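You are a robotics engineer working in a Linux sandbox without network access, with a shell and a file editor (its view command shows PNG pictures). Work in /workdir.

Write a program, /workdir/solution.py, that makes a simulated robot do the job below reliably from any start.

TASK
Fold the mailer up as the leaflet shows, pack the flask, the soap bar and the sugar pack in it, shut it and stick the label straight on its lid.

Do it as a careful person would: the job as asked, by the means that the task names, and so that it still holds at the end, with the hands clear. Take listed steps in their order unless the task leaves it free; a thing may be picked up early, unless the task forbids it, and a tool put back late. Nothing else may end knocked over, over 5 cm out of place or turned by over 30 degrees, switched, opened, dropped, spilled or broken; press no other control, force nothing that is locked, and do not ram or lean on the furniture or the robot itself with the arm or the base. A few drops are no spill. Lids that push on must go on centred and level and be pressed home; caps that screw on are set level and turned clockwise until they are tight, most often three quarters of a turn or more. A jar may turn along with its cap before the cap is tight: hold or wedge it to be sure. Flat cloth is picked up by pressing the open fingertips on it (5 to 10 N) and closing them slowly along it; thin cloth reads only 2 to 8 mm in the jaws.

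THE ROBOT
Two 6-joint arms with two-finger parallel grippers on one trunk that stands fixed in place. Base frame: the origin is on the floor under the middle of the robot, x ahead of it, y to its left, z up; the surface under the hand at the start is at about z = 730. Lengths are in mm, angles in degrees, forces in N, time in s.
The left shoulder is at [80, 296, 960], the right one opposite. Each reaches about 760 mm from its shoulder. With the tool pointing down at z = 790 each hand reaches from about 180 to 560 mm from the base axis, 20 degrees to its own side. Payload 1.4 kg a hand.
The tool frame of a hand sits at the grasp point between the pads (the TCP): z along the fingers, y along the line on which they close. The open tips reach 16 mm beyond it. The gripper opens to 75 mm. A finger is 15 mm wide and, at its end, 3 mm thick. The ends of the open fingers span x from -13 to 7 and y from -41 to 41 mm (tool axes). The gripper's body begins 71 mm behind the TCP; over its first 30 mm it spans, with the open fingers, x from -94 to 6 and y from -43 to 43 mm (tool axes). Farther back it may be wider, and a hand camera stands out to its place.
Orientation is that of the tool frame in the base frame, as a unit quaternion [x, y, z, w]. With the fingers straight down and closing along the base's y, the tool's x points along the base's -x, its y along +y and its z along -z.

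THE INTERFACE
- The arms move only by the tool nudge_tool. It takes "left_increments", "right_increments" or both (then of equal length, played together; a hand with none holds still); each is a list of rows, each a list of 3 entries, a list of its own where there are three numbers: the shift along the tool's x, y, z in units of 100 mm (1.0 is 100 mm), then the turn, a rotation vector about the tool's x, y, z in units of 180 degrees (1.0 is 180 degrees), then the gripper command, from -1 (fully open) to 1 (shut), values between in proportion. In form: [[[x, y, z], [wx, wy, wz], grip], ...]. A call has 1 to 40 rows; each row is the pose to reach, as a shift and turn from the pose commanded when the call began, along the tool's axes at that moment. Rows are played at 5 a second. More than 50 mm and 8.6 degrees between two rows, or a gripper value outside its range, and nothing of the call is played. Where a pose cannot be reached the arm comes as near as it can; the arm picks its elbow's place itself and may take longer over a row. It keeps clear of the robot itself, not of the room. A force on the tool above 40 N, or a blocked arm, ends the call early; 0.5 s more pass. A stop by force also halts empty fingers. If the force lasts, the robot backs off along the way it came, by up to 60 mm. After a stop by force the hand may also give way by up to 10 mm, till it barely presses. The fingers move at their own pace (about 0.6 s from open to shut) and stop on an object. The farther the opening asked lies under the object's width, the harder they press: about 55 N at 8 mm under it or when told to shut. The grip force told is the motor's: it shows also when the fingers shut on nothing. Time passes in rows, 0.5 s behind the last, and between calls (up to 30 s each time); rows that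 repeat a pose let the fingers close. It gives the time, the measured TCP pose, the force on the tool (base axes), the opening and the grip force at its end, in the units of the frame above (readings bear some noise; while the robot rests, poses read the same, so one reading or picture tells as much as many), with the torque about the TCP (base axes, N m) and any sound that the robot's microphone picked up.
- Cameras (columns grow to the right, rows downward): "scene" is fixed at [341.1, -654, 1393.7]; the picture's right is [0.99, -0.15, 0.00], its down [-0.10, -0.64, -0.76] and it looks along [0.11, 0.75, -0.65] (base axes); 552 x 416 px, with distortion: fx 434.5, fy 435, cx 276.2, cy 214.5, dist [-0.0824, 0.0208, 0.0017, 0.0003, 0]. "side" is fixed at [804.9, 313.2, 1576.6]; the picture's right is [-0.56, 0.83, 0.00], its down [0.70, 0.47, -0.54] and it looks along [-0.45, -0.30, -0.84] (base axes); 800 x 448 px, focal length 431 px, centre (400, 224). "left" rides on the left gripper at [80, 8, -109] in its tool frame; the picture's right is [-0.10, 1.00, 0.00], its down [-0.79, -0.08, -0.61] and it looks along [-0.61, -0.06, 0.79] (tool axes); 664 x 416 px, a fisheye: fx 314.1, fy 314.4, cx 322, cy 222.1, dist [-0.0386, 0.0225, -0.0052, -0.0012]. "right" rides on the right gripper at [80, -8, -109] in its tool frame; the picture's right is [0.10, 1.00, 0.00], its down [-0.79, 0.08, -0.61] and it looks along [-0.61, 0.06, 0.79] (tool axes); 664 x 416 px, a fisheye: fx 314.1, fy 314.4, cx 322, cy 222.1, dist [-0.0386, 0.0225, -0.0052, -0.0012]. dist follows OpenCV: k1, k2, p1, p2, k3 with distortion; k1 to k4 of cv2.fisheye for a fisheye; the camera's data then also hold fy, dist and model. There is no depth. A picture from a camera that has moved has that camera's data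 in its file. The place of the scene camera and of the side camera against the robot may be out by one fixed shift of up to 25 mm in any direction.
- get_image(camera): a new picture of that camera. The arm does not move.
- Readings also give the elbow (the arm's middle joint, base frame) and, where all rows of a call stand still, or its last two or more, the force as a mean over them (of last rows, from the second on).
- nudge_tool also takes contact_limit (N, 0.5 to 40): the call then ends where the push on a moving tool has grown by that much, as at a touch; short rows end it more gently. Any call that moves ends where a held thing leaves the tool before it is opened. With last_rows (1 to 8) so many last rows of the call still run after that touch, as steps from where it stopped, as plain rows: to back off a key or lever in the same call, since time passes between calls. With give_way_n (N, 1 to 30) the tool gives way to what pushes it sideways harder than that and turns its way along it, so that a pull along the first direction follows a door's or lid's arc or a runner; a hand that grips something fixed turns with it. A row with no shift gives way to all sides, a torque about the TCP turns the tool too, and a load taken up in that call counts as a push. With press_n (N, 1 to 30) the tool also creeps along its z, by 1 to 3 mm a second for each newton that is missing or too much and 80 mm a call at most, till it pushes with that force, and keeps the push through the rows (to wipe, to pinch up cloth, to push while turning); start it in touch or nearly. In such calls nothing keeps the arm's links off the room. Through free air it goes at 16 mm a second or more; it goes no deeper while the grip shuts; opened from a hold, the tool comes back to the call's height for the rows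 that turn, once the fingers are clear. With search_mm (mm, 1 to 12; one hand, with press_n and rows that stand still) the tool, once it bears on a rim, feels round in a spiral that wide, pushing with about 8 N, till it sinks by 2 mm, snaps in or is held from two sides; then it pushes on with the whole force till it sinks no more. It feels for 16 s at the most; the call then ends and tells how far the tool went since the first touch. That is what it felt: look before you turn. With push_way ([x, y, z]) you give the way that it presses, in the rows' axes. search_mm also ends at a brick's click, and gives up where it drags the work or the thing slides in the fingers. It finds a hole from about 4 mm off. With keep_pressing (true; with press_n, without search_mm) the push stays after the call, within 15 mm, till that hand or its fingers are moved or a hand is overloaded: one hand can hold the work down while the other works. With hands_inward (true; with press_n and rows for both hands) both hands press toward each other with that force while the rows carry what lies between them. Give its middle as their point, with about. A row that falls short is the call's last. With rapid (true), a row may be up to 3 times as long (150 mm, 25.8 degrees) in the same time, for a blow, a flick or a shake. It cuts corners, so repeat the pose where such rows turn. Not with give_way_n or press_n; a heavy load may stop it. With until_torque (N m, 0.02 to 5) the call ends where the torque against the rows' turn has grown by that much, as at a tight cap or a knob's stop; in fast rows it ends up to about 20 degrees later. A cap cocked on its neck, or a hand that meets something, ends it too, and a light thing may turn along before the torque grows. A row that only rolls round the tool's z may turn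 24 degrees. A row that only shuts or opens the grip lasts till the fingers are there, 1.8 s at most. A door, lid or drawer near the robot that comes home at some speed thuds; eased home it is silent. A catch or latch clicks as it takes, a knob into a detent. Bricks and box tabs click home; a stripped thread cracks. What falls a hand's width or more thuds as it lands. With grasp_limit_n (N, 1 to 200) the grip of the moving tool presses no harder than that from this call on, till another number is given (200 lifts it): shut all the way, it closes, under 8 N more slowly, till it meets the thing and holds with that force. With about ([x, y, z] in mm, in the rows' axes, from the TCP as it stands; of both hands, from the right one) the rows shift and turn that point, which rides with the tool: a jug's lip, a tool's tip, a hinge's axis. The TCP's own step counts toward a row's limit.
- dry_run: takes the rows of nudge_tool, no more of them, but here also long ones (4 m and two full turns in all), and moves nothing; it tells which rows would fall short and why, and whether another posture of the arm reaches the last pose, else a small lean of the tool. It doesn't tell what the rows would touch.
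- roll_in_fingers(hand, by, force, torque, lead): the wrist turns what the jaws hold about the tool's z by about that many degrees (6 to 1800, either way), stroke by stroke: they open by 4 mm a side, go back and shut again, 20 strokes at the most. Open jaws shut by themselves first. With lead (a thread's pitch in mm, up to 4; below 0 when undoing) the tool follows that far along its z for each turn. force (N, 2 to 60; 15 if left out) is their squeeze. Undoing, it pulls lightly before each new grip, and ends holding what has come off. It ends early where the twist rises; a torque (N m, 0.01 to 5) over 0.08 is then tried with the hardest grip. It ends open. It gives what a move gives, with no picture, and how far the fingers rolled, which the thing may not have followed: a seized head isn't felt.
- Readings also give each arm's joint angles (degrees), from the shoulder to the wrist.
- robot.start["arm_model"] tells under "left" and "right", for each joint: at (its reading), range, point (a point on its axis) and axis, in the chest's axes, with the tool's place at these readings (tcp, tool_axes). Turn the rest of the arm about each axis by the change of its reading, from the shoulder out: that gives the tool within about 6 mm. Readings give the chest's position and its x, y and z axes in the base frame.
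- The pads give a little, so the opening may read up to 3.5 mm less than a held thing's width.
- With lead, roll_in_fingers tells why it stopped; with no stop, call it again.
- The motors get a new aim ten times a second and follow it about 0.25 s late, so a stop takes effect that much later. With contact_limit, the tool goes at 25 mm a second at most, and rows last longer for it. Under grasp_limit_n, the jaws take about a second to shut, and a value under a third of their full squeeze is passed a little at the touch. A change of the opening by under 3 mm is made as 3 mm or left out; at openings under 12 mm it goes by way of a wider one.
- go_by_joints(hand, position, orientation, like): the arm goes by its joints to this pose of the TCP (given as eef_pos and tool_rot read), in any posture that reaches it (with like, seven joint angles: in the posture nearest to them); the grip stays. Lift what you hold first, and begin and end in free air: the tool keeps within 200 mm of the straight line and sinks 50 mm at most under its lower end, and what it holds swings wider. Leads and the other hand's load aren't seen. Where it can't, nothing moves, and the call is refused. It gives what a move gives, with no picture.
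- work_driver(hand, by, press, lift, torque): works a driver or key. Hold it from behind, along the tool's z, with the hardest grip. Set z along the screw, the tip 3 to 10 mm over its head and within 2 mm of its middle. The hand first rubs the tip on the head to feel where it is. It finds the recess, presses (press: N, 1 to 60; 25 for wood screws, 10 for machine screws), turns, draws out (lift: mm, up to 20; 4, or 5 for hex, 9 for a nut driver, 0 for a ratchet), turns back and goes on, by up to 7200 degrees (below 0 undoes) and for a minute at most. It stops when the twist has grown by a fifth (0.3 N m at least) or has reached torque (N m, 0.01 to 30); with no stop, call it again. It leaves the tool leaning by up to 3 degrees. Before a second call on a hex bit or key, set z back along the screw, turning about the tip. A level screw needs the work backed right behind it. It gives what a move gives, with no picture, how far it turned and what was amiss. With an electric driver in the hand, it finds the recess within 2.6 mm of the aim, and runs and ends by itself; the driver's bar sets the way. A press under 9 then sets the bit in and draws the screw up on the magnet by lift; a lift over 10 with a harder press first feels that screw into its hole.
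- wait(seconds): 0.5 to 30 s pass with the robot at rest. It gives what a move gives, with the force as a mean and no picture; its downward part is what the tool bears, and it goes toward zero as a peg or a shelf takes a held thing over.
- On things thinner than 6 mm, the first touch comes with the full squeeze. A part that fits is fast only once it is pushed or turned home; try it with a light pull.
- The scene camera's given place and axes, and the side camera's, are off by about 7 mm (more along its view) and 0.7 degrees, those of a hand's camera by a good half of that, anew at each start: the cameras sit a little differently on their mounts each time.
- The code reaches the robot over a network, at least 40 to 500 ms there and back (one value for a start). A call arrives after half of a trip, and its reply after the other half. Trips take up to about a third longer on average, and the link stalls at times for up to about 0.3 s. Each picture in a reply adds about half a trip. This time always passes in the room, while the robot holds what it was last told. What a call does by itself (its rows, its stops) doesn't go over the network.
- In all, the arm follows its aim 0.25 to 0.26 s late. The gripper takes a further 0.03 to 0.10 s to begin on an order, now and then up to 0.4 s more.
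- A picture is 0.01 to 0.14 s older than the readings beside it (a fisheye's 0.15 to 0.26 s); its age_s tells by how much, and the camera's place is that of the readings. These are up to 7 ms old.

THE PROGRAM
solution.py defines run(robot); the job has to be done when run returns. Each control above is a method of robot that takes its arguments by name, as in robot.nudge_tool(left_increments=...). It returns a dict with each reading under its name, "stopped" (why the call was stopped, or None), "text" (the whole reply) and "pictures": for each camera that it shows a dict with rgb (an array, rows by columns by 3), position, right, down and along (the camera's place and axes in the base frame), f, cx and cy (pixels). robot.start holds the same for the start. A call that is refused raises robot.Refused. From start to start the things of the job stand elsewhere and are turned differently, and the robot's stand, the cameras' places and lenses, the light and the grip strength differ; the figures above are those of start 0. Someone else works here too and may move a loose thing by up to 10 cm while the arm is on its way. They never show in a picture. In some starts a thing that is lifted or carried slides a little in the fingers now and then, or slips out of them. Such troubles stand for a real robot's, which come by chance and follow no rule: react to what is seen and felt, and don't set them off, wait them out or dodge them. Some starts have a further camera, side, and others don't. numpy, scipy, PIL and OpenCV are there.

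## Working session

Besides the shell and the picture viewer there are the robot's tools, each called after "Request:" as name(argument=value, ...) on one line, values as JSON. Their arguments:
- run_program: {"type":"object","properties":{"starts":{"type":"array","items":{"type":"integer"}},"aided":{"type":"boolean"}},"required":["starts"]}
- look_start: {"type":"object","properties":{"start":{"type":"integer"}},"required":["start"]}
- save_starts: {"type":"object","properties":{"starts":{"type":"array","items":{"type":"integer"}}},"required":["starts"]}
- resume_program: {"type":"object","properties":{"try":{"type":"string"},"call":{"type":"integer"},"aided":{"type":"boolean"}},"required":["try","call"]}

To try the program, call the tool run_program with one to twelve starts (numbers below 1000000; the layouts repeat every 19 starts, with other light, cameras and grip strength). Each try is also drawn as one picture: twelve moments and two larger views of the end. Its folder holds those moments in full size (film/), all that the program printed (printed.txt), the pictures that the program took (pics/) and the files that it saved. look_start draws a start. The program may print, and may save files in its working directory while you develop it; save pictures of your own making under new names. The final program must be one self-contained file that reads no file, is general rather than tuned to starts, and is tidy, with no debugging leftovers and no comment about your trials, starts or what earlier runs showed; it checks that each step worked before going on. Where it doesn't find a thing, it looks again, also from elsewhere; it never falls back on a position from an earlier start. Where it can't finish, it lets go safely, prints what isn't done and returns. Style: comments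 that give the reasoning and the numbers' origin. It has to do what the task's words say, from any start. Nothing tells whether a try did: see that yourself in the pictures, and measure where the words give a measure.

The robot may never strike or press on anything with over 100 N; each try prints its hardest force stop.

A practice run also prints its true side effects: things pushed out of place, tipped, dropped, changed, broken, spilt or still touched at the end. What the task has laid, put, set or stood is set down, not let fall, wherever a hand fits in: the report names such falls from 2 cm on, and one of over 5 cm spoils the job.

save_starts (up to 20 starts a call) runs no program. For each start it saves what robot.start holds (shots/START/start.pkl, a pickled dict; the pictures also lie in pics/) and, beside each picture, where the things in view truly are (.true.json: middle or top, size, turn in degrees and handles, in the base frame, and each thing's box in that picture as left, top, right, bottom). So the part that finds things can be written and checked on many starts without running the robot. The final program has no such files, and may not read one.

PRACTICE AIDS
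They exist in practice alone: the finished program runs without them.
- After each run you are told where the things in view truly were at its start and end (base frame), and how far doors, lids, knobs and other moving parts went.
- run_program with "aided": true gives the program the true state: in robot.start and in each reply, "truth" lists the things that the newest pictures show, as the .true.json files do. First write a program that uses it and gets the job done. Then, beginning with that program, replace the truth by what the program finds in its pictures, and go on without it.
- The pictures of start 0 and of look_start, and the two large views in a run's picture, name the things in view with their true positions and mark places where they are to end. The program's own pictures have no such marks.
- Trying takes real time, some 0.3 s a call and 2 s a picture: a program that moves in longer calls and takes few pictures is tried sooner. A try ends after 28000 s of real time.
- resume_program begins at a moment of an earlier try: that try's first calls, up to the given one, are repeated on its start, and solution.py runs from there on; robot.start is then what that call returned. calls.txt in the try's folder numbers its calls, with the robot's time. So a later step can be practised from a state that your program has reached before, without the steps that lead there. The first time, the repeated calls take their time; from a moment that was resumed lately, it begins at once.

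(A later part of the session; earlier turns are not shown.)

```bash
cd /workdir && cat > /tmp/t6.py <<'E'
import sys; sys.path.insert(0,'/workdir/tools')
from lib import *
LK=(((-210,210,-35,0),WOOD,0),((-210,210,0,45),(200,195,190),0))
ims=[]
for n in range(19):
    st=pickle.load(open(f'/workdir/shots/{n}/start.pkl','rb')); M=tpose(layout(n)['mailer'])
    class R: start=st
    b=Packer(R()); b.tracker.put(M); p=b.picture('scene',st['pictures']['scene']); s,F=find_blank(p); b.tracker.put(F)
    b.gains['scene']=white_balance(p,card_points(F,{})); p=b.picture('scene',st['pictures']['scene'])
    s,L=match(p,LK,F@pose([0,380,0]),130,5,np.arange(-45,45.1,3)); E=inv(F)@L; W=M@E
    print(n,round(s,2),E[:2,3].round(),round(np.degrees(np.arctan2(E[1,0],E[0,0]))),'base',W[:2,3].round(),round(np.degrees(np.arctan2(W[1,0],W[0,0]))),'xmax at y=-60,0,80:',[max([x for x in range(230,450,5) if Block(W@pose([0,100,0]),(440,200,50)).distance(card_points(pose([x,y,TABLE],rot('z',-90)),{},['tuck','lid'])).min()>8]) for y in (-60,0,80)])
    im=p.rgb.copy(); cv2.polylines(im,[np.int32(p.project(apply(L,[[-210,0,0],[210,0,0],[210,135,265],[-210,135,265]]))[0])],True,(255,0,0),1); ims.append(small(im,0.55))
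save(sheet([ims[k] for k in (0,3,8,9,12,13,15,16,17,18)],5))
E
python3 /tmp/t6.py
```

```text
0 0.38 [-126.  350.] 36 base [727. -75.] -91 xmax at y=-60,0,80: [420, 420, 425]
1 0.21 [-103.  301.] 15 base [675.  40.] -88 xmax at y=-60,0,80: [370, 370, 365]
2 0.47 [-116.  325.] 39 base [679.  17.] -91 xmax at y=-60,0,80: [370, 375, 375]
3 0.69 [120. 400.] 0 base [685. -77.] -87 xmax at y=-60,0,80: [375, 370, 370]
4 0.7 [-94. 382.] 24 base [ 759. -128.] -88 xmax at y=-60,0,80: [445, 445, 445]
5 0.54 [-124.  352.] 24 base [673. -66.] -85 xmax at y=-60,0,80: [360, 355, 350]
6 0.4 [ 97. 461.] 33 base [ 774. -236.] -66 xmax at y=-60,0,80: [380, 380, 445]
7 0.71 [-87. 356.] 9 base [676. -16.] -89 xmax at y=-60,0,80: [370, 370, 370]
8 0.63 [-90. 371.] 9 base [617. -26.] -91 xmax at y=-60,0,80: [310, 310, 310]
9 0.51 [-39. 394.] -6 base [628. 245.] -88 xmax at y=-60,0,80: [335, 330, 325]
10 0.67 [ 23. 339.] -3 base [727. 140.] -88 xmax at y=-60,0,80: [425, 425, 420]
11 0.46 [102. 305.] -18 base [651. -32.] -91 xmax at y=-60,0,80: [345, 345, 345]
12 0.52 [-118.  334.] 3 base [677. 111.] -93 xmax at y=-60,0,80: [360, 365, 365]
13 0.58 [-114.  328.] 27 base [629. -46.] -87 xmax at y=-60,0,80: [320, 320, 315]
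14 0.72 [-11. 407.] -9 base [696.  85.] -92 xmax at y=-60,0,80: [385, 385, 390]
15 0.62 [-122.  411.] -21 base [671. 326.] -105 xmax at y=-60,0,80: [445, 400, 310]
16 0.66 [-53. 342.] 3 base [642. -25.] -91 xmax at y=-60,0,80: [335, 335, 340]
17 0.7 [ 19. 418.] -6 base [691.  68.] -92 xmax at y=-60,0,80: [380, 380, 385]
18 0.54 [-78. 346.] 3 base [670. 126.] -92 xmax at y=-60,0,80: [360, 360, 360]
```

View /workdir/v/a.png

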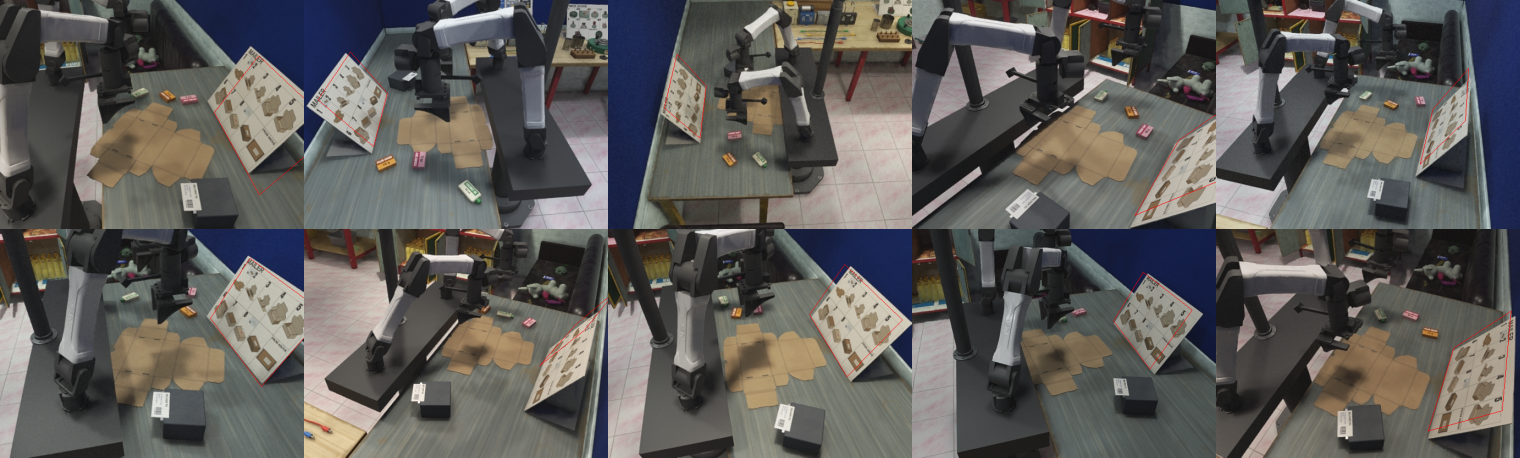

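```bash
cd /workdir; wc -l src/*.py tools/*.py exp/common.py; cat src/base.py src/cam.py src/model.py
```

```text
   122 src/arm.py
    96 src/base.py
   280 src/bot.py
    67 src/cam.py
    65 src/dev.py
    95 src/find.py
   479 src/fold.py
   119 src/model.py
    95 src/pack.py
   116 src/shape.py
   206 src/track.py
    26 tools/an1.py
    11 tools/build.py
    61 tools/bundle.py
    41 tools/cal1.py
    35 tools/cal2.py
    32 tools/carve.py
    47 tools/feas.py
    23 tools/guard.py
    15 tools/guard2.py
    23 tools/itemset.py
    14 tools/lg.py
    98 tools/lib.py
    39 tools/mock.py
    17 tools/pics.py
     2 tools/show.py
    10 tools/tips.py
     8 tools/walls.py
     4 tools/where.py
    39 exp/common.py
  2285 total
import re

import cv2
import numpy as np
from scipy.ndimage import gaussian_filter1d
from scipy.optimize import least_squares
from scipy.spatial import cKDTree
from scipy.spatial.distance import cdist
from scipy.spatial.transform import Rotation

HANDS = ('left', 'right')
TABLE = 730.0
TIP = np.array([0, 0, 16.0])           # between the fingers' ends, in the tool frame
DOWN = np.diag([-1.0, 1.0, -1.0])      # tool pointing down, camera towards the robot


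class Failure(Exception):
    """A step could not be done or did not hold."""


# ---------------------------------------------------------------- geometry

def from_rotvec(w):
    return cv2.Rodrigues(np.asarray(w, float))[0]


def rotvec(R):
    return Rotation.from_matrix(R).as_rotvec()


def rot(axis, deg):
    return from_rotvec(np.eye(3)['xyz'.index(axis)] * np.radians(deg))


def pose(p=(0, 0, 0), R=None):
    T = np.eye(4)
    T[:3, 3] = p
    if R is not None:
        T[:3, :3] = R
    return T


def twist(v):
    """A small pose from a shift (mm) and a rotation vector (degrees)."""
    return pose(v[:3], from_rotvec(np.radians(v[3:])))


def untwist(T):
    return np.r_[T[:3, 3], np.degrees(rotvec(T[:3, :3]))]


def turn_about(point, axis, deg):
    R = from_rotvec(np.asarray(axis, float) * np.radians(deg))
    return pose(point - R @ point, R)


def inv(T):
    return pose(-T[:3, :3].T @ T[:3, 3], T[:3, :3].T)


def apply(T, pts):
    return np.asarray(pts, float) @ T[:3, :3].T + T[:3, 3]


def unit(v):
    v = np.asarray(v, float)
    return v / (np.linalg.norm(v, axis=-1, keepdims=True) + 1e-12)


def between(A, B, t):
    R = A[:3, :3] @ from_rotvec(t * rotvec(A[:3, :3].T @ B[:3, :3]))
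    return pose(A[:3, 3] + t * (B[:3, 3] - A[:3, 3]), R)


def gap(A, B):
    """Distance (mm) and angle (degrees) between two poses."""
    cosine = (np.trace(A[:3, :3].T @ B[:3, :3]) - 1) / 2
    return np.linalg.norm(A[:3, 3] - B[:3, 3]), np.degrees(np.arccos(np.clip(cosine, -1, 1)))


def wrap(deg):
    return (deg + 180) % 360 - 180


def cos(deg):
    return np.cos(np.radians(deg))


def sin(deg):
    return np.sin(np.radians(deg))


def upright(bearing, pitch=0.0, lean=0.0):
    """A hand's orientation. Its camera side points to this bearing (0 is x) and is
    lowered by pitch; lean then tips the whole hand about that bearing, to the right as seen along it."""
    return rot('z', bearing) @ rot('x', lean) @ rot('y', pitch) @ np.diag([1.0, -1.0, -1.0])


class Picture:
    """One camera picture with its lens; T is the camera's pose (x right, y down, z along)."""

    def __init__(self, name, data):
        self.name = name
        self.rgb = np.ascontiguousarray(data['rgb'])
        self.f = np.array([data['f'], data.get('fy', data['f'])], float)
        self.c = np.array([data['cx'], data['cy']], float)
        self.model = data.get('model', 'pinhole')
        self.dist = np.array(data.get('dist', np.zeros(5)), float)
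        axes = np.array([data['right'], data['down'], data['along']], float).T
        self.given = pose(data['position'], Rotation.from_matrix(axes).as_matrix())
        self.T = self.given
        self.size = np.array(self.rgb.shape[1::-1])

    def pixels(self, pts):
        """Pixels of points given in the camera's frame, and which of them fall in the picture."""
        x, y, z = np.moveaxis(pts, -1, 0)
        k = self.dist
        if self.model == 'fisheye':
            r = np.hypot(x, y) + 1e-9
            t = np.arctan2(r, z)
            ok = t < 1.08
            t2 = np.minimum(t, 1.5) ** 2
            s = t * (1 + t2 * (k[0] + t2 * (k[1] + t2 * (k[2] + t2 * k[3])))) / r
            uv = np.stack([x * s, y * s], -1)
        else:
            ok = z > 10
            x, y = x / np.maximum(z, 10), y / np.maximum(z, 10)
            r2 = np.minimum(x * x + y * y, 1.5)
            s = 1 + r2 * (k[0] + r2 * (k[1] + r2 * k[4]))
            uv = np.stack([x * s + 2 * k[2] * x * y + k[3] * (r2 + 2 * x * x),
                           y * s + k[2] * (r2 + 2 * y * y) + 2 * k[3] * x * y], -1)
        uv = uv * self.f + self.c
        return uv, ok & np.all((uv >= 0) & (uv <= self.size - 1), -1)

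    def project(self, pts, T=None):
        return self.pixels(apply(inv(self.T if T is None else T), pts))

    def rays(self, uv):
        """Unit rays, in the camera's frame, through these pixels."""
        d = (np.asarray(uv, float) - self.c) / self.f
        k = self.dist
        if self.model == 'fisheye':
            r = np.linalg.norm(d, axis=-1) + 1e-9
            t = r.copy()
            for _ in range(6):
                t2 = t * t
                t = r / (1 + t2 * (k[0] + t2 * (k[1] + t2 * (k[2] + t2 * k[3]))))
            return np.concatenate([d * (np.sin(t) / r)[..., None], np.cos(t)[..., None]], -1)
        p = np.concatenate([d, np.ones(d.shape[:-1] + (1,))], -1)
        for _ in range(6):
            p[..., :2] -= ((self.pixels(p * 100)[0] - self.c) / self.f - d)
        return p / np.linalg.norm(p, axis=-1, keepdims=True)

    def on_plane(self, uv, z):
        """Where the rays through these pixels meet the level plane at height z."""
        d = self.rays(uv) @ self.T[:3, :3].T
        return self.T[:3, 3] + d * ((z - self.T[2, 3]) / np.minimum(d[..., 2:], -1e-3))

    def sample(self, pts, image=None):
        """The picture's colours at a grid of base-frame points, and which of them it shows."""
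        uv, ok = self.project(pts)
        uv = uv.astype(np.float32)
        return cv2.remap(self.rgb if image is None else image, uv[..., 0], uv[..., 1], cv2.INTER_LINEAR), ok


# ---------------------------------------------------------------- the mailer
# Mailer frame: origin under the middle of the floor panel, X to the right, Y to the back, Z up.
# Outlines are those of the flat blank in mm, measured in rectified close-up pictures.

CARD = 3.0


class Panel:
    """A rigid piece of the blank, hinged to its parent along a crease."""

    def __init__(self, parent, at, out, outline):
        self.parent = parent
        self.out = np.array([*out, 0.0])                 # from the crease into the panel
        self.at = self.out * at + [0, 0, CARD / 2]       # a point on the crease
        self.axis = np.cross(self.out, [0, 0, 1.0])      # a positive turn raises the panel
        self.outline = np.array(outline, float)
        if cv2.contourArea(self.outline.astype(np.float32), True) < 0:
            self.outline = self.outline[::-1]


def make_panels():
    def across(half):
        return half + [(-x, y) for x, y in half[::-1]]

    def along(half):
        return half + [(x, -y) for x, y in half[::-1]]

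    panels = {
        'floor': Panel(None, 0, (0, 1), across([(103.3, -59), (103.3, 59)])),
        'front': Panel('floor', 59, (0, -1), across([(100.7, -59), (100.7, -122), (11, -122), (7.7, -114.3), (1, -111.1)])),
        'back': Panel('floor', 59, (0, 1), across([(100.7, 59), (100.7, 122)])),
        'lid': Panel('back', 122, (0, 1), across([(93.2, 122), (93.2, 237.3)])),
        'tuck': Panel('lid', 237.3, (0, 1), across([(88.3, 237.3), (88.3, 274.8), (85.6, 284.7), (78.4, 292), (68.4, 294.6)])),
    }
    ear = [(100.7, 62.3), (151.3, 62.3), (155.3, 66.2), (155.3, 104.2), (130.4, 118), (100.7, 119.8)]
    wing = [(93.2, 125), (99.2, 125.5), (111.1, 130.4), (129, 147.3), (146.6, 173.1), (146.6, 211.5), (93.2, 230.6)]
    for side, s in (('left', -1), ('right', 1)):
        for name, parent, at, outline in (
                ('front ear', 'front', 99.9, [(x, -y) for x, y in ear]),
                ('back ear', 'back', 99.9, ear),
                ('wing', 'lid', 92.1, wing),
                ('outer', 'floor', 103.3, along([(103.3, 60.5), (166.3, 60.5)])),
                ('top', side + ' outer', 166.3, along([(166.3, 56.5), (173.1, 56.4)])),
                ('inner', side + ' top', 173.1, along([(173.1, 56.4), (235, 53.4)]))):
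            panels[side + ' ' + name] = Panel(parent, at, (s, 0), [(s * x, y) for x, y in outline])
    return panels


PANELS = make_panels()
CREASES = list(PANELS)[1:]
SLOTS = [[(sx * x, sy * y) for x, y in ((95, 18.6), (95, 43.4), (99.5, 43.4), (99.5, 18.6))]
         for sx in (-1, 1) for sy in (-1, 1)]


def panel_poses(M, angles):
    """Where each panel's flat outline has got to, for the mailer's pose and its crease angles."""
    poses = {'floor': M}
    for name in CREASES:
        p = PANELS[name]
        poses[name] = poses[p.parent] @ turn_about(p.at, p.axis, angles.get(name, 0.0))
    return poses


def inside(polygon, pts):
    """Even-odd test of many points against one polygon."""
    x, y = pts[..., 0], pts[..., 1]
    result = np.zeros(x.shape, bool)
    for (x0, y0), (x1, y1) in zip(polygon, np.roll(polygon, -1, 0)):
        if y0 != y1:
            result ^= ((y0 > y) != (y1 > y)) & (x < x0 + (y - y0) * (x1 - x0) / (y1 - y0))
    return result


def make_edges(step=4.0):
    """Points along all panel borders: panel number, place, outward normal."""
    rows = []
    for k, (name, panel) in enumerate(PANELS.items()):
        loops = [panel.outline]
        if name == 'floor':
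            loops += [Panel(None, 0, (0, 1), slot).outline[::-1] for slot in SLOTS]
        for loop in loops:
            for a, b in zip(loop, np.roll(loop, -1, 0)):
                length = np.linalg.norm(b - a)
                d = (b - a) / length
                if length > 4:
                    n = max(int(length / step), 1)
                    rows += [[k, *(a + (b - a) * (i + 0.5) / n), d[1], -d[0]] for i in range(n)]
    rows = np.array(rows)
    return rows[:, 0].astype(int), rows[:, 1:3], rows[:, 3:5]


def make_rim(outline, step=25):
    """Points round a panel, close enough together for the fisheye's bent lines."""
    return np.vstack([np.linspace([*a, CARD / 2], [*b, CARD / 2], int(np.linalg.norm(b - a) / step) + 1, endpoint=False)
                      for a, b in zip(outline, np.roll(outline, -1, 0))])


EDGE_PANEL, EDGE_AT, EDGE_OUT = make_edges()
RIMS = {name: make_rim(panel.outline) for name, panel in PANELS.items()}


def first_hit(poses, eye, pts):
    """For rays from the eye through pts: how far off the nearest panel is met, and which (-1: none)."""
    rays = unit(pts - eye)
    best = np.full(len(pts), np.inf)
    which = np.full(len(pts), -1)
    for k, (name, panel) in enumerate(PANELS.items()):
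        T = poses[name]
        e = (eye - T[:3, 3]) @ T[:3, :3]
        d = rays @ T[:3, :3]
        t = ((CARD if e[2] > CARD / 2 else 0) - e[2]) / np.where(np.abs(d[:, 2]) < 1e-9, 1e-9, d[:, 2])
        at = e[:2] + d[:, :2] * t[:, None]
        hit = (t > 0) & (t < best) & inside(panel.outline, at)
        if name == 'floor':
            hit &= ~inside(SLOTS[-1], np.abs(at))
        best[hit], which[hit] = t[hit], k
    return best, which
```

```bash
cd /workdir; cat src/arm.py src/shape.py src/track.py
```

```text
# ---------------------------------------------------------------- the arms

# What lies between a motor reading and the true pose of hand and camera: name, number of values,
# their spread. The task gives "some millimetres and mostly 2 to 6 degrees" for their sum.
ARM_ERRORS = (('zero', 6, (1.5, 1.5, 1.5, 3, 3, 3)),     # joint zeros, degrees
              ('gain', 6, 0.7),                          # degrees per radian of travel
              ('sag', 6, (0.01, 0.05, 0.1, 0.6, 0.6, 0.01)),   # degrees per N m of gravity
              ('play', 6, 0.07),                         # degrees behind the motor, beyond 0.1
              ('foot', 6, (6, 6, 4, 0.8, 0.8, 0.01)),    # the arm's mount on the trunk
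              ('links', 4, 1.2),                         # mm
              ('mount', 6, (3, 3, 4, 0.4, 0.4, 0.4)))    # the camera on the hand
STIFFNESS = np.array([80, 80, 80, 10, 10, 10])            # N m per radian, from force against lag
STRAIGHT = np.array([0, 0, 90, 0, 90, 0.0])               # upper arm upright, the rest pointing ahead
ARM_SPREAD = np.concatenate([np.broadcast_to(s, n) for _, n, s in ARM_ERRORS])
ARM_SPLIT = np.cumsum([n for _, n, _ in ARM_ERRORS])[:-1]


class Arm:
    """Kinematics of one arm, and what it was last told and last read."""
    USED = [0, 1, 3, 4, 5, 6]       # the model's third joint is a dummy

    def __init__(self, start, hand):
        self.hand = hand
        model = start['arm_model'][hand]
        chest = np.array(start['chest position'], float)
        self.at = np.array(model['at'])[self.USED]
        self.range = np.array(model['range'])[self.USED]
        self.point = np.array(model['point'])[self.USED] + chest
        self.axis = unit(np.array(model['axis'])[self.USED])
        self.home = pose(model['tcp'] + chest, Rotation.from_matrix(np.array(model['tool_axes']).T).as_matrix())
        self.lens = inv(self.home) @ Picture(hand, start['pictures'][hand]).given
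        self.errors = np.zeros(len(ARM_SPREAD))
        self.q = self.at.copy()             # motor readings
        self.told = self.at.copy()          # the command, as joint angles
        self.adrift = True                  # the command is only roughly known
        self.goal = self.at.copy()          # where the last move was meant to end
        self.way = np.zeros(6)              # which way each joint last ran
        # How far each joint stays behind its command, running backwards and forwards (degrees).
        self.lag = np.array([[0.45, 1.55, 1.05, 0.75, 0.78, 0.7], [0.45, 1.25, 0.75, 0.75, 0.78, 0.7]])
        self.opening = self.width = 75.0
        self.squeeze = 0.0
        self.push = np.zeros(6)             # the part of the command that only makes force
        self.load = np.zeros((0, 3))        # points of what the hand carries, in the tool frame
        self.straight = self.chain(STRAIGHT)

    def chain(self, q):
        T = np.eye(4)
        points, axes = np.empty((6, 3)), np.empty((6, 3))
        for j in range(6):
            points[j] = T[:3, :3] @ self.point[j] + T[:3, 3]
            axes[j] = T[:3, :3] @ self.axis[j]
            T = T @ turn_about(self.point[j], self.axis[j], q[j] - self.at[j])
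        return T @ self.home, points, axes

    def read_pose(self, q):
        """The pose that the robot itself reckons for these joint angles."""
        return self.chain(q)[0]

    def true_pose(self, q=None, way=None, errors=None):
        q = self.q if q is None else q
        way = self.way if way is None else way
        zero, gain, sag, play, foot, links, _ = np.split(self.errors if errors is None else errors, ARM_SPLIT)
        T, p, a = self.chain(q)
        # Rough link weights (N) are enough: they only shape the sag, whose size is fitted.
        weights = np.array([0, 12, 10, 4.5, 4, 7.5])
        centres = np.array([p[0], (p[1] + p[2]) / 2, (p[2] + p[3]) / 2, p[4], p[5], apply(T, [-38, 0, -100])])
        arms = (np.cumsum((weights[:, None] * centres)[::-1], 0)[::-1] - np.cumsum(weights[::-1])[::-1, None] * p) / 1000
        torque = arms[:, 0] * a[:, 1] - arms[:, 1] * a[:, 0]
        T, p, a = self.chain(q + zero + gain * np.radians(q - self.at) + sag * torque - (0.1 + play) * way)
        T[:3, 3] += links[:3] @ unit(p[2:5] - p[1:4]) + links[3] * a[1]
        return pose(p[0]) @ twist(foot) @ pose(-p[0]) @ T

    def camera(self, q=None, way=None, errors=None):
        errors = self.errors if errors is None else errors
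        return self.true_pose(q, way, errors) @ self.lens @ twist(errors[-6:])

    def give(self, q, force, point):
        """How far the command has to lie beyond q (degrees) for this point of the tool to exert this force."""
        T, p, a = self.chain(q)
        return np.degrees(np.cross(a, apply(T, point) - p) @ force / 1000 / STIFFNESS)

    def inverse(self, T):
        """Joint angles of the faultless arm for pose T, in closed form: a turning base, three
        parallel joints, and two wrist joints whose axes cross."""
        T0, p, a = self.straight
        wrist = np.array([p[4, 0], p[4, 1], p[5, 2]])
        w = apply(T, apply(inv(T0), wrist)) - p[0]
        bearing = np.degrees(np.arctan2(w[1], w[0]))
        R = rot('z', -bearing) @ T[:3, :3] @ T0[:3, :3].T
        dip, swing = np.arctan2(-R[2, 0], R[0, 0]), np.arcsin(np.clip(R[1, 0], -1, 1))
        roll = np.arctan2(-R[1, 2], R[1, 1])
        # In the arm's plane, as complex numbers: forwards is real, upwards imaginary.
        upper, fore, last = [complex(d[0], d[2]) for d in (p[2] - p[1], p[3] - p[2], wrist - p[3])]
        to = complex(np.hypot(w[0], w[1]) - (p[1, 0] - p[0, 0]), w[2] - (p[1, 2] - p[0, 2])) - last * np.exp(-1j * dip)
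        cosine = (abs(to) ** 2 - abs(upper) ** 2 - abs(fore) ** 2) / (2 * abs(upper * fore))
        bend = np.arccos(np.clip(cosine, -1, 1)) - np.clip(3 * (cosine - 1), 0, 1)      # out of reach: the elbow bends back
        elbow = bend - np.angle(upper / fore)
        shoulder = np.angle((upper + fore * np.exp(-1j * elbow)) / to)
        q = np.degrees([np.radians(bearing) * a[0, 2], shoulder, elbow, dip - shoulder - elbow, swing * a[4, 2], roll * a[5, 0]])
        return wrap(q) + STRAIGHT

    def solve(self, T, rounds=3):
        """Motor angles that truly give pose T; they may lie beyond the joints' ranges."""
        wanted = self.inverse(T)
        q = wanted - self.errors[:6]
        for _ in range(rounds if self.leeway(q) > -10 else 0):
            q = q + wrap(wanted - self.inverse(self.true_pose(q, 0)))
        return q

    def leeway(self, q):
        """Degrees to the nearest joint limit, less the friction lead; the elbow is straight at 14."""
        return min((q - self.range[:, 0]).min() - 2, (self.range[:, 1] - q).min() - 2, q[2] - 24)

    def take_reading(self, reply):
        q = np.array(reply[self.hand + '_joint angles'], float)[self.USED]
        self.way = np.clip(self.way + (q - self.q) / 0.15, -1, 1)
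        self.q = q
        self.width = reply[self.hand + '_grip_width']
        self.squeeze = reply[self.hand + '_grip_force']
        self.force = np.array(reply[self.hand + '_force'], float)


# ---------------------------------------------------------------- the room that an arm takes

def lattice(corners, step):
    """Points all over the skin of the solid whose eight corners are given, as a 2 x 2 x 2 array."""
    corners = np.reshape(corners, (2, 2, 2, 3)).astype(float)
    counts = [int(np.linalg.norm(np.diff(corners, axis=k), axis=-1).max() / step) + 2 for k in range(3)]
    u, v, w = [np.c_[1 - t, t] for t in (np.linspace(0, 1, n) for n in counts)]
    points = np.einsum('ai,bj,ck,ijkd->abcd', u, v, w, corners)
    skin = np.ones(counts, bool)
    skin[1:-1, 1:-1, 1:-1] = False
    return points[skin]


def slab(a, b, step):
    """The solid between two rectangles, each given as z, x from, x to, y from, y to."""
    return lattice([[x, y, z] for z, x0, x1, y0, y1 in (a, b) for x in (x0, x1) for y in (y0, y1)], step)


def finger(step):
    """One finger with its pad at y = 0 (tool axes); measured in the hands' pictures of each other."""
    sections = ((16, -6, 6, 0, 2.5), (-2, -20, 6, 0, 5.5), (-36, -55, 7, 0, 19), (-55, -90, 7, 0, 27))
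    return np.vstack([slab(a, b, step * k) for a, b, k in zip(sections, sections[1:], (1, 1.6, 2.2))])


def both(points, opening):
    return np.vstack([(points + [0, opening / 2, 0]) * [1, side, 1] for side in (-1, 1)])


FINGER, ROUGH_FINGER = finger(2.5), finger(9)
PALM = slab((-60, -94, 6, -40, 40), (-85, -94, 6, -43, 43), 18)
PLATFORM = 168, 900         # the robot keeps its arms ahead of or above these, for its own stand
GUARD = 35                  # and it keeps them this far apart


def rod(a, b, radius):
    n = int(np.linalg.norm(np.subtract(a, b)) / max(radius * 0.7, 8)) + 2
    return np.linspace([*a, radius], [*b, radius], n)


def balls(arm, q, opening):
    """The arm as balls (x, y, z, radius), fingers first, where its motors read it to be."""
    tool, p, axes = arm.chain(q)
    eye = arm.lens[:3, 3]
    hand = np.vstack([np.pad(np.vstack([both(ROUGH_FINGER, opening), PALM, arm.load]), ((0, 0), (0, 1))),
                      rod([-44, 0, -100], [-44, 0, -170], 30), rod([-20, 0, -125], eye + [0, 0, -14], 6),
                      rod(eye + [5, 0, -7], eye + [8, 0, -11], 16)])
    hand[:, :3] = apply(tool, hand[:, :3])
    wrist = apply(tool, [-44, 0, -166])
    along = unit(p[3] - p[2])
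    knuckle = p[2] + 55 * along + 50 * np.cross(along, axes[2])       # the forearm is cranked upwards
    return np.vstack([hand, rod(wrist, p[4] + unit(p[4] - wrist) * 8, 42), rod(p[4], p[3], 34),
                      rod(p[3], knuckle, 38), rod(knuckle, p[2], 42)])


def placed(arm, q, opening, T=None):
    """The arm's balls where the motors read them, and where they truly are."""
    read = balls(arm, q, opening)
    T = arm.true_pose(q, 0) if T is None else T
    return read, np.c_[apply(T @ inv(arm.read_pose(q)), read[:, :3]), read[:, 3]]


def draw_arm(mask, picture, arm):
    """Mark the pixels in which an arm may stand."""
    T = arm.true_pose()
    for part in (*np.split(both(ROUGH_FINGER, arm.width), 2), PALM, PALM * [1, 1.25, 1.2] + [6, 0, 0]):
        uv, ok = picture.project(apply(T, part))
        if ok.any():
            hull = cv2.convexHull(np.int32(uv))
            cv2.fillPoly(mask, [hull], 1)
            cv2.polylines(mask, [hull], True, 1, 14 if picture.name == arm.hand else 6)
    links = placed(arm, arm.q, 0)[1][2 * len(ROUGH_FINGER) + len(PALM) + len(arm.load):]
    links = np.vstack([links, rod(*arm.chain(arm.q)[1][1:3], 42)])
    uv, _ = picture.project(links[:, :3])
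    for centre, (*point, radius) in zip(uv, np.c_[apply(inv(picture.T), links[:, :3]), links[:, 3]]):
        if point[2] > radius:
            cv2.circle(mask, np.int32(centre).tolist(), int(picture.f[0] * radius / np.linalg.norm(point)) + 2, 1, -1)


def distance(a, b):
    """The least gap between two sets of balls."""
    return (cdist(a[:, :3], b[:, :3]) - a[:, 3:] - b[:, 3]).min()


class Block:
    """Something that stands on the table: its pose (middle of its underside) and size."""

    def __init__(self, T, size):
        self.T, self.size = T, np.array(size, float)

    def skin(self):
        x, y = self.size[:2] / 2
        return slab((0, -x, x, -y, y), (self.size[2], -x, x, -y, y), 15)

    def distance(self, points):
        beyond = np.abs(apply(inv(self.T), points) - [0, 0, self.size[2] / 2]) - self.size / 2
        return np.linalg.norm(np.maximum(beyond, 0), axis=-1) + np.minimum(beyond.max(-1), 0)


def make_grids(step=9):
    grids = {}
    for k, (name, panel) in enumerate(PANELS.items()):
        low, high = panel.outline.min(0), panel.outline.max(0)
        grid = np.mgrid[low[0] + 2:high[0]:step, low[1] + 2:high[1]:step].reshape(2, -1).T
        grid = np.vstack([grid[inside(panel.outline, grid)], EDGE_AT[EDGE_PANEL == k]])
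        grids[name] = np.c_[grid, np.full(len(grid), CARD / 2)]
    return grids


GRIDS = make_grids()


def card_points(M, angles, names=PANELS):
    poses = panel_poses(M, angles)
    return np.vstack([apply(poses[name], GRIDS[name]) for name in names])


# ---------------------------------------------------------------- following the mailer in pictures

def profiles(image, uv, normals, offsets):
    """Image values along a line through each pixel."""
    grid = (uv[:, None] + normals[:, None] * offsets[None, :, None]).astype(np.float32)
    return cv2.remap(image, grid[..., 0], grid[..., 1], cv2.INTER_LINEAR, borderMode=cv2.BORDER_REPLICATE)


CARD_COLOUR = np.array([190, 161, 117], np.float32)      # lit card, after white balance


def white_balance(picture, pts):
    """The gains that give the card its known colour; it is expected at most of these points."""
    uv, ok = picture.project(pts)
    colours = cv2.blur(picture.rgb, (3, 3))[uv[ok, 1].astype(int), uv[ok, 0].astype(int)] + 1.0
    warmth = np.log(colours[:, 0] / colours[:, 2])
    # Whatever the cast, card is this warm; table and hands are 0.4 colder than the card.
    colours = colours[(warmth > 0.2) & (warmth < 0.75) & (colours[:, 1] > 50)]
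    if len(colours) < 20:
        return np.ones(3, np.float32)
    return np.float32(CARD_COLOUR / np.median(colours[colours[:, 1] >= np.median(colours[:, 1])], 0))


def is_card(colour):
    red, green, blue = np.moveaxis(colour + 3.0, -1, 0)
    return (red > 1.28 * blue) & (red < 2.5 * blue) & (green > 1.08 * blue) & (red > 1.05 * green) & (red < 1.5 * green)


def silhouette(picture, rims):
    """The pixels that these closed lines of points enclose."""
    mask = np.zeros(picture.rgb.shape[:2], np.uint8)
    uv = np.int32(picture.project(np.vstack(rims))[0] * 8)
    for line in np.split(uv, np.cumsum([len(rim) for rim in rims])[:-1]):
        cv2.fillPoly(mask, [line], 1, shift=3)
    return mask


class Tracker:
    """A Kalman filter over the arms' errors, the fixed cameras' errors and the mailer's state."""

    def __init__(self, arms):
        self.arms = arms
        spreads = {'left': ARM_SPREAD, 'right': ARM_SPREAD,
                   'scene': [14, 14, 16, 0.7, 0.7, 0.7], 'mailer': [100, 100, 0.01, 0.01, 0.01, 20] + [0.01] * len(CREASES)}
        ends = np.cumsum([len(s) for s in spreads.values()])
        self.block = {name: np.arange(end - len(s), end) for (name, s), end in zip(spreads.items(), ends)}
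        self.x = np.zeros(ends[-1])
        self.P = np.diag(np.concatenate(list(spreads.values())) ** 2)

    @staticmethod
    def unpack(y):
        M = pose([y[0], y[1], TABLE + y[2]], rot('z', y[5]) @ from_rotvec(np.radians([y[3], y[4], 0])))
        return M, dict(zip(CREASES, y[6:]))

    @property
    def M(self):
        return self.unpack(self.x[self.block['mailer']])[0]

    @property
    def angles(self):
        return self.unpack(self.x[self.block['mailer']])[1]

    def expect(self, index, value, spread):
        """Forget what was known of one number of the state."""
        self.P[index, :] = self.P[:, index] = 0
        self.P[index, index] = spread ** 2
        self.x[index] = value

    def put(self, M):
        """The mailer has been moved to this pose."""
        self.x[self.block['mailer'][[0, 1, 5]]] = *M[:2, 3], np.degrees(np.arctan2(M[1, 0], M[0, 0]))

    def loosen(self, moved, changed):
        mailer = self.block['mailer']
        self.P[mailer[[0, 1, 5]], mailer[[0, 1, 5]]] += np.array([moved, moved, moved / 2]) ** 2
        for crease, angle in changed.items():
            self.expect(mailer[6 + CREASES.index(crease)], angle, 8)

    def camera(self, picture):
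        """The camera's expected pose, and how it changes with the state."""
        name, block = picture.name, self.block[picture.name]
        H = np.zeros((6, len(self.x)))
        if name in HANDS:
            def place(errors):
                return self.arms[name].camera(picture.q, picture.way, errors)
        else:
            def place(errors):
                return picture.given @ twist(errors)
        C = place(self.x[block])
        for i, step in zip(block, np.eye(len(block)) * 0.01):
            H[:, i] = untwist(inv(C) @ place(self.x[block] + step)) / 0.01
        return C, H

    def edge_points(self, y, C, chosen, height):
        """Border points in the camera's frame; y holds the camera's correction and the mailer's state."""
        poses = np.array(list(panel_poses(*self.unpack(y[6:])).values()))
        T = (inv(C @ twist(y[:6])) @ poses)[EDGE_PANEL[chosen]]
        return np.einsum('nij,nj->ni', T[:, :3], np.c_[EDGE_AT[chosen], height, np.ones(len(chosen))])

    def outline(self, y, C, picture):
        """The border points that should stand against something other than card."""
        poses = panel_poses(*self.unpack(y[6:]))
        T = np.array(list(poses.values()))[EDGE_PANEL]
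        camera = C @ twist(y[:6])
        eye = camera[:3, 3]
        above = np.einsum('ni,ni->n', eye - T[:, :3, 3], T[:, :3, 2]) > CARD / 2
        height = np.where(above, CARD, 0)
        pts = np.einsum('nij,nj->ni', T[:, :3], np.c_[EDGE_AT, height, np.ones(len(T))])
        out = np.einsum('nij,nj->ni', T[:, :3, :2], EDGE_OUT)
        uv, ok = picture.project(pts, camera)
        along = unit(picture.project(pts + np.cross(out, T[:, :3, 2]), camera)[0] - uv)
        normal = np.c_[along[:, 1], -along[:, 0]]
        normal *= np.sign(np.einsum('ni,ni->n', picture.project(pts + out, camera)[0] - uv, normal))[:, None]
        reach = np.linalg.norm(pts - eye, axis=1)
        ok &= first_hit(poses, eye, pts - out * 0.5)[0] > reach - 6
        ok &= first_hit(poses, eye, eye + picture.rays(uv + 2.5 * normal) @ camera[:3, :3].T)[1] < 0
        ok &= ~profiles(picture.covered, uv, normal, np.array([-2.0, 2.0])).any(1)
        chosen = np.flatnonzero(ok)
        return chosen, height[chosen], uv[chosen], normal[chosen]

    @staticmethod
    def find_edges(picture, uv, normal, reach):
        """Offsets (px) along the normals to the nearest strong step from card to something else."""
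        limit = np.ceil(reach.max()) + 3
        s = np.arange(-limit, limit + 0.1, 0.5)
        colour = profiles(picture.colour, uv, normal, s)
        red, blue = colour[..., 0], colour[..., 2]
        warmth = (red - blue) / (red + blue + 10)
        drop = -2 * gaussian_filter1d(red - 1.1 * blue, 1.5, axis=1, order=1)
        good = (np.roll(warmth, 5, 1) > 0.16) & (np.roll(warmth, -4, 1) < 0.14) & (np.abs(s) <= reach[:, None])
        good &= profiles(picture.covered, uv, normal, s) == 0
        score = np.where(good, drop, 0) * np.exp(-0.5 * (s / reach[:, None]) ** 2)
        k = np.clip(score.argmax(1), 1, len(s) - 2)
        i = np.arange(len(k))
        a, b, c = drop[i, k - 1], drop[i, k], drop[i, k + 1]
        return s[k] + 0.5 * np.clip(0.5 * (a - c) / np.minimum(a - 2 * b + c, -1e-6), -1, 1), score[i, k] > 3

    def search(self, pictures):
        """Shift and turn the mailer, and its doubtful creases, till its silhouette best covers the card in these pictures."""
        mailer = self.block['mailer']
        y0, y = self.x[mailer], self.x[mailer]
        doubt = np.diag(np.linalg.inv(self.P))[mailer] ** -0.5
        doubt[[0, 1, 5]] = np.hypot(doubt[[0, 1, 5]], (2, 2, 1))
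        # A pixel counts by its width in mm, which makes an error of one pixel cost the same in every camera.
        votes = [np.float32(np.where(is_card(cv2.blur(p.colour, (3, 3))), 1.0, p.covered - 1.0)
                            * np.linalg.norm(p.T[:3, 3] - self.M[:3, 3]) / p.f[0]) for p in pictures]

        def score(y):
            poses = panel_poses(*self.unpack(y))
            rims = [apply(poses[name], RIMS[name]) for name in PANELS]
            agreement = sum(np.vdot(vote, silhouette(p, rims)) for p, vote in zip(pictures, votes))
            return agreement - 60 * np.log1p(((y - y0) / doubt) ** 2).sum()

        for _ in range(8):
            before = y
            for k in (0, 1, 5, *6 + np.flatnonzero(doubt[6:] > 2.5)):
                steps = np.array([2, 4, 7, 11, 16, 24, 36, 54, 80]) / (2 if k == 5 else 1)
                trials = [y + step * np.eye(len(y))[k] for step in (*steps, *-steps)]
                y = max([y] + [trial for trial in trials if k < 6 or -8 < trial[k] < 150], key=score)
            if y is before:
                break
        self.x[mailer] = y
        self.P[mailer, mailer] += (y - y0) ** 2

    def observe(self, picture):
        """Fit the model's edges to a picture and take the result into the state. Returns the points that fit."""
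        name = picture.name
        C, H = self.camera(picture)
        mailer = self.block['mailer']
        H = np.vstack([H, np.eye(len(self.x))[mailer]])
        y0 = np.r_[np.zeros(6), self.x[mailer]]
        prior = H @ self.P @ H.T
        if name in HANDS:
            prior[:6, :6] += np.diag([0.4] * 3 + [0.1] * 3) ** 2      # what the arm model leaves over
        firmness = np.linalg.inv(prior)
        y, spread = np.r_[untwist(inv(C) @ picture.T), y0[6:]], prior
        for shrink in (1, 0.6, 0.35, 0.2, 0.1, 0.05, 0.02, 0, 0):
            chosen, height, uv, normal = self.outline(y, C, picture)
            if len(chosen) < 10:
                return 0
            J = np.array([np.einsum('ni,ni->n', picture.pixels(self.edge_points(y + d, C, chosen, height))[0] - uv, normal)
                          for d in np.eye(len(y)) * 0.01]).T / 0.01
            doubt = np.sqrt(np.einsum('ni,ij,nj->n', J, prior, J))
            reach = np.clip(2 * shrink * np.minimum(doubt, 22), 2, 44)
            offset, found = self.find_edges(picture, uv, normal, reach)
            step = np.zeros(len(y))
            for _ in range(6):
                # Neighbouring points share their errors, so each counts as if it were 1 px uncertain.
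                weight = found / (1 + ((offset - J @ step) / (reach / 4)) ** 2) / (reach / 2) ** 2
                spread = np.linalg.inv(J.T @ (J * weight[:, None]) + firmness)
                step = spread @ (J.T @ (weight * offset) - firmness @ (y - y0))
            y = y + step
        fitting = int(np.sum(found & (np.abs(offset - J @ step) < 1)))
        picture.T = C @ twist(y[:6])
        picture.fit = (fitting, len(chosen), (y - y0) @ firmness @ (y - y0), y[:6])
        if fitting < 0.3 * len(chosen):
            return 0
        gain = self.P @ H.T @ firmness
        self.x += gain @ (y - y0)
        self.P -= gain @ (prior - spread) @ gain.T
        self.P = (self.P + self.P.T) / 2
        for hand in HANDS:
            self.arms[hand].errors = self.x[self.block[hand]]
        return fitting
```

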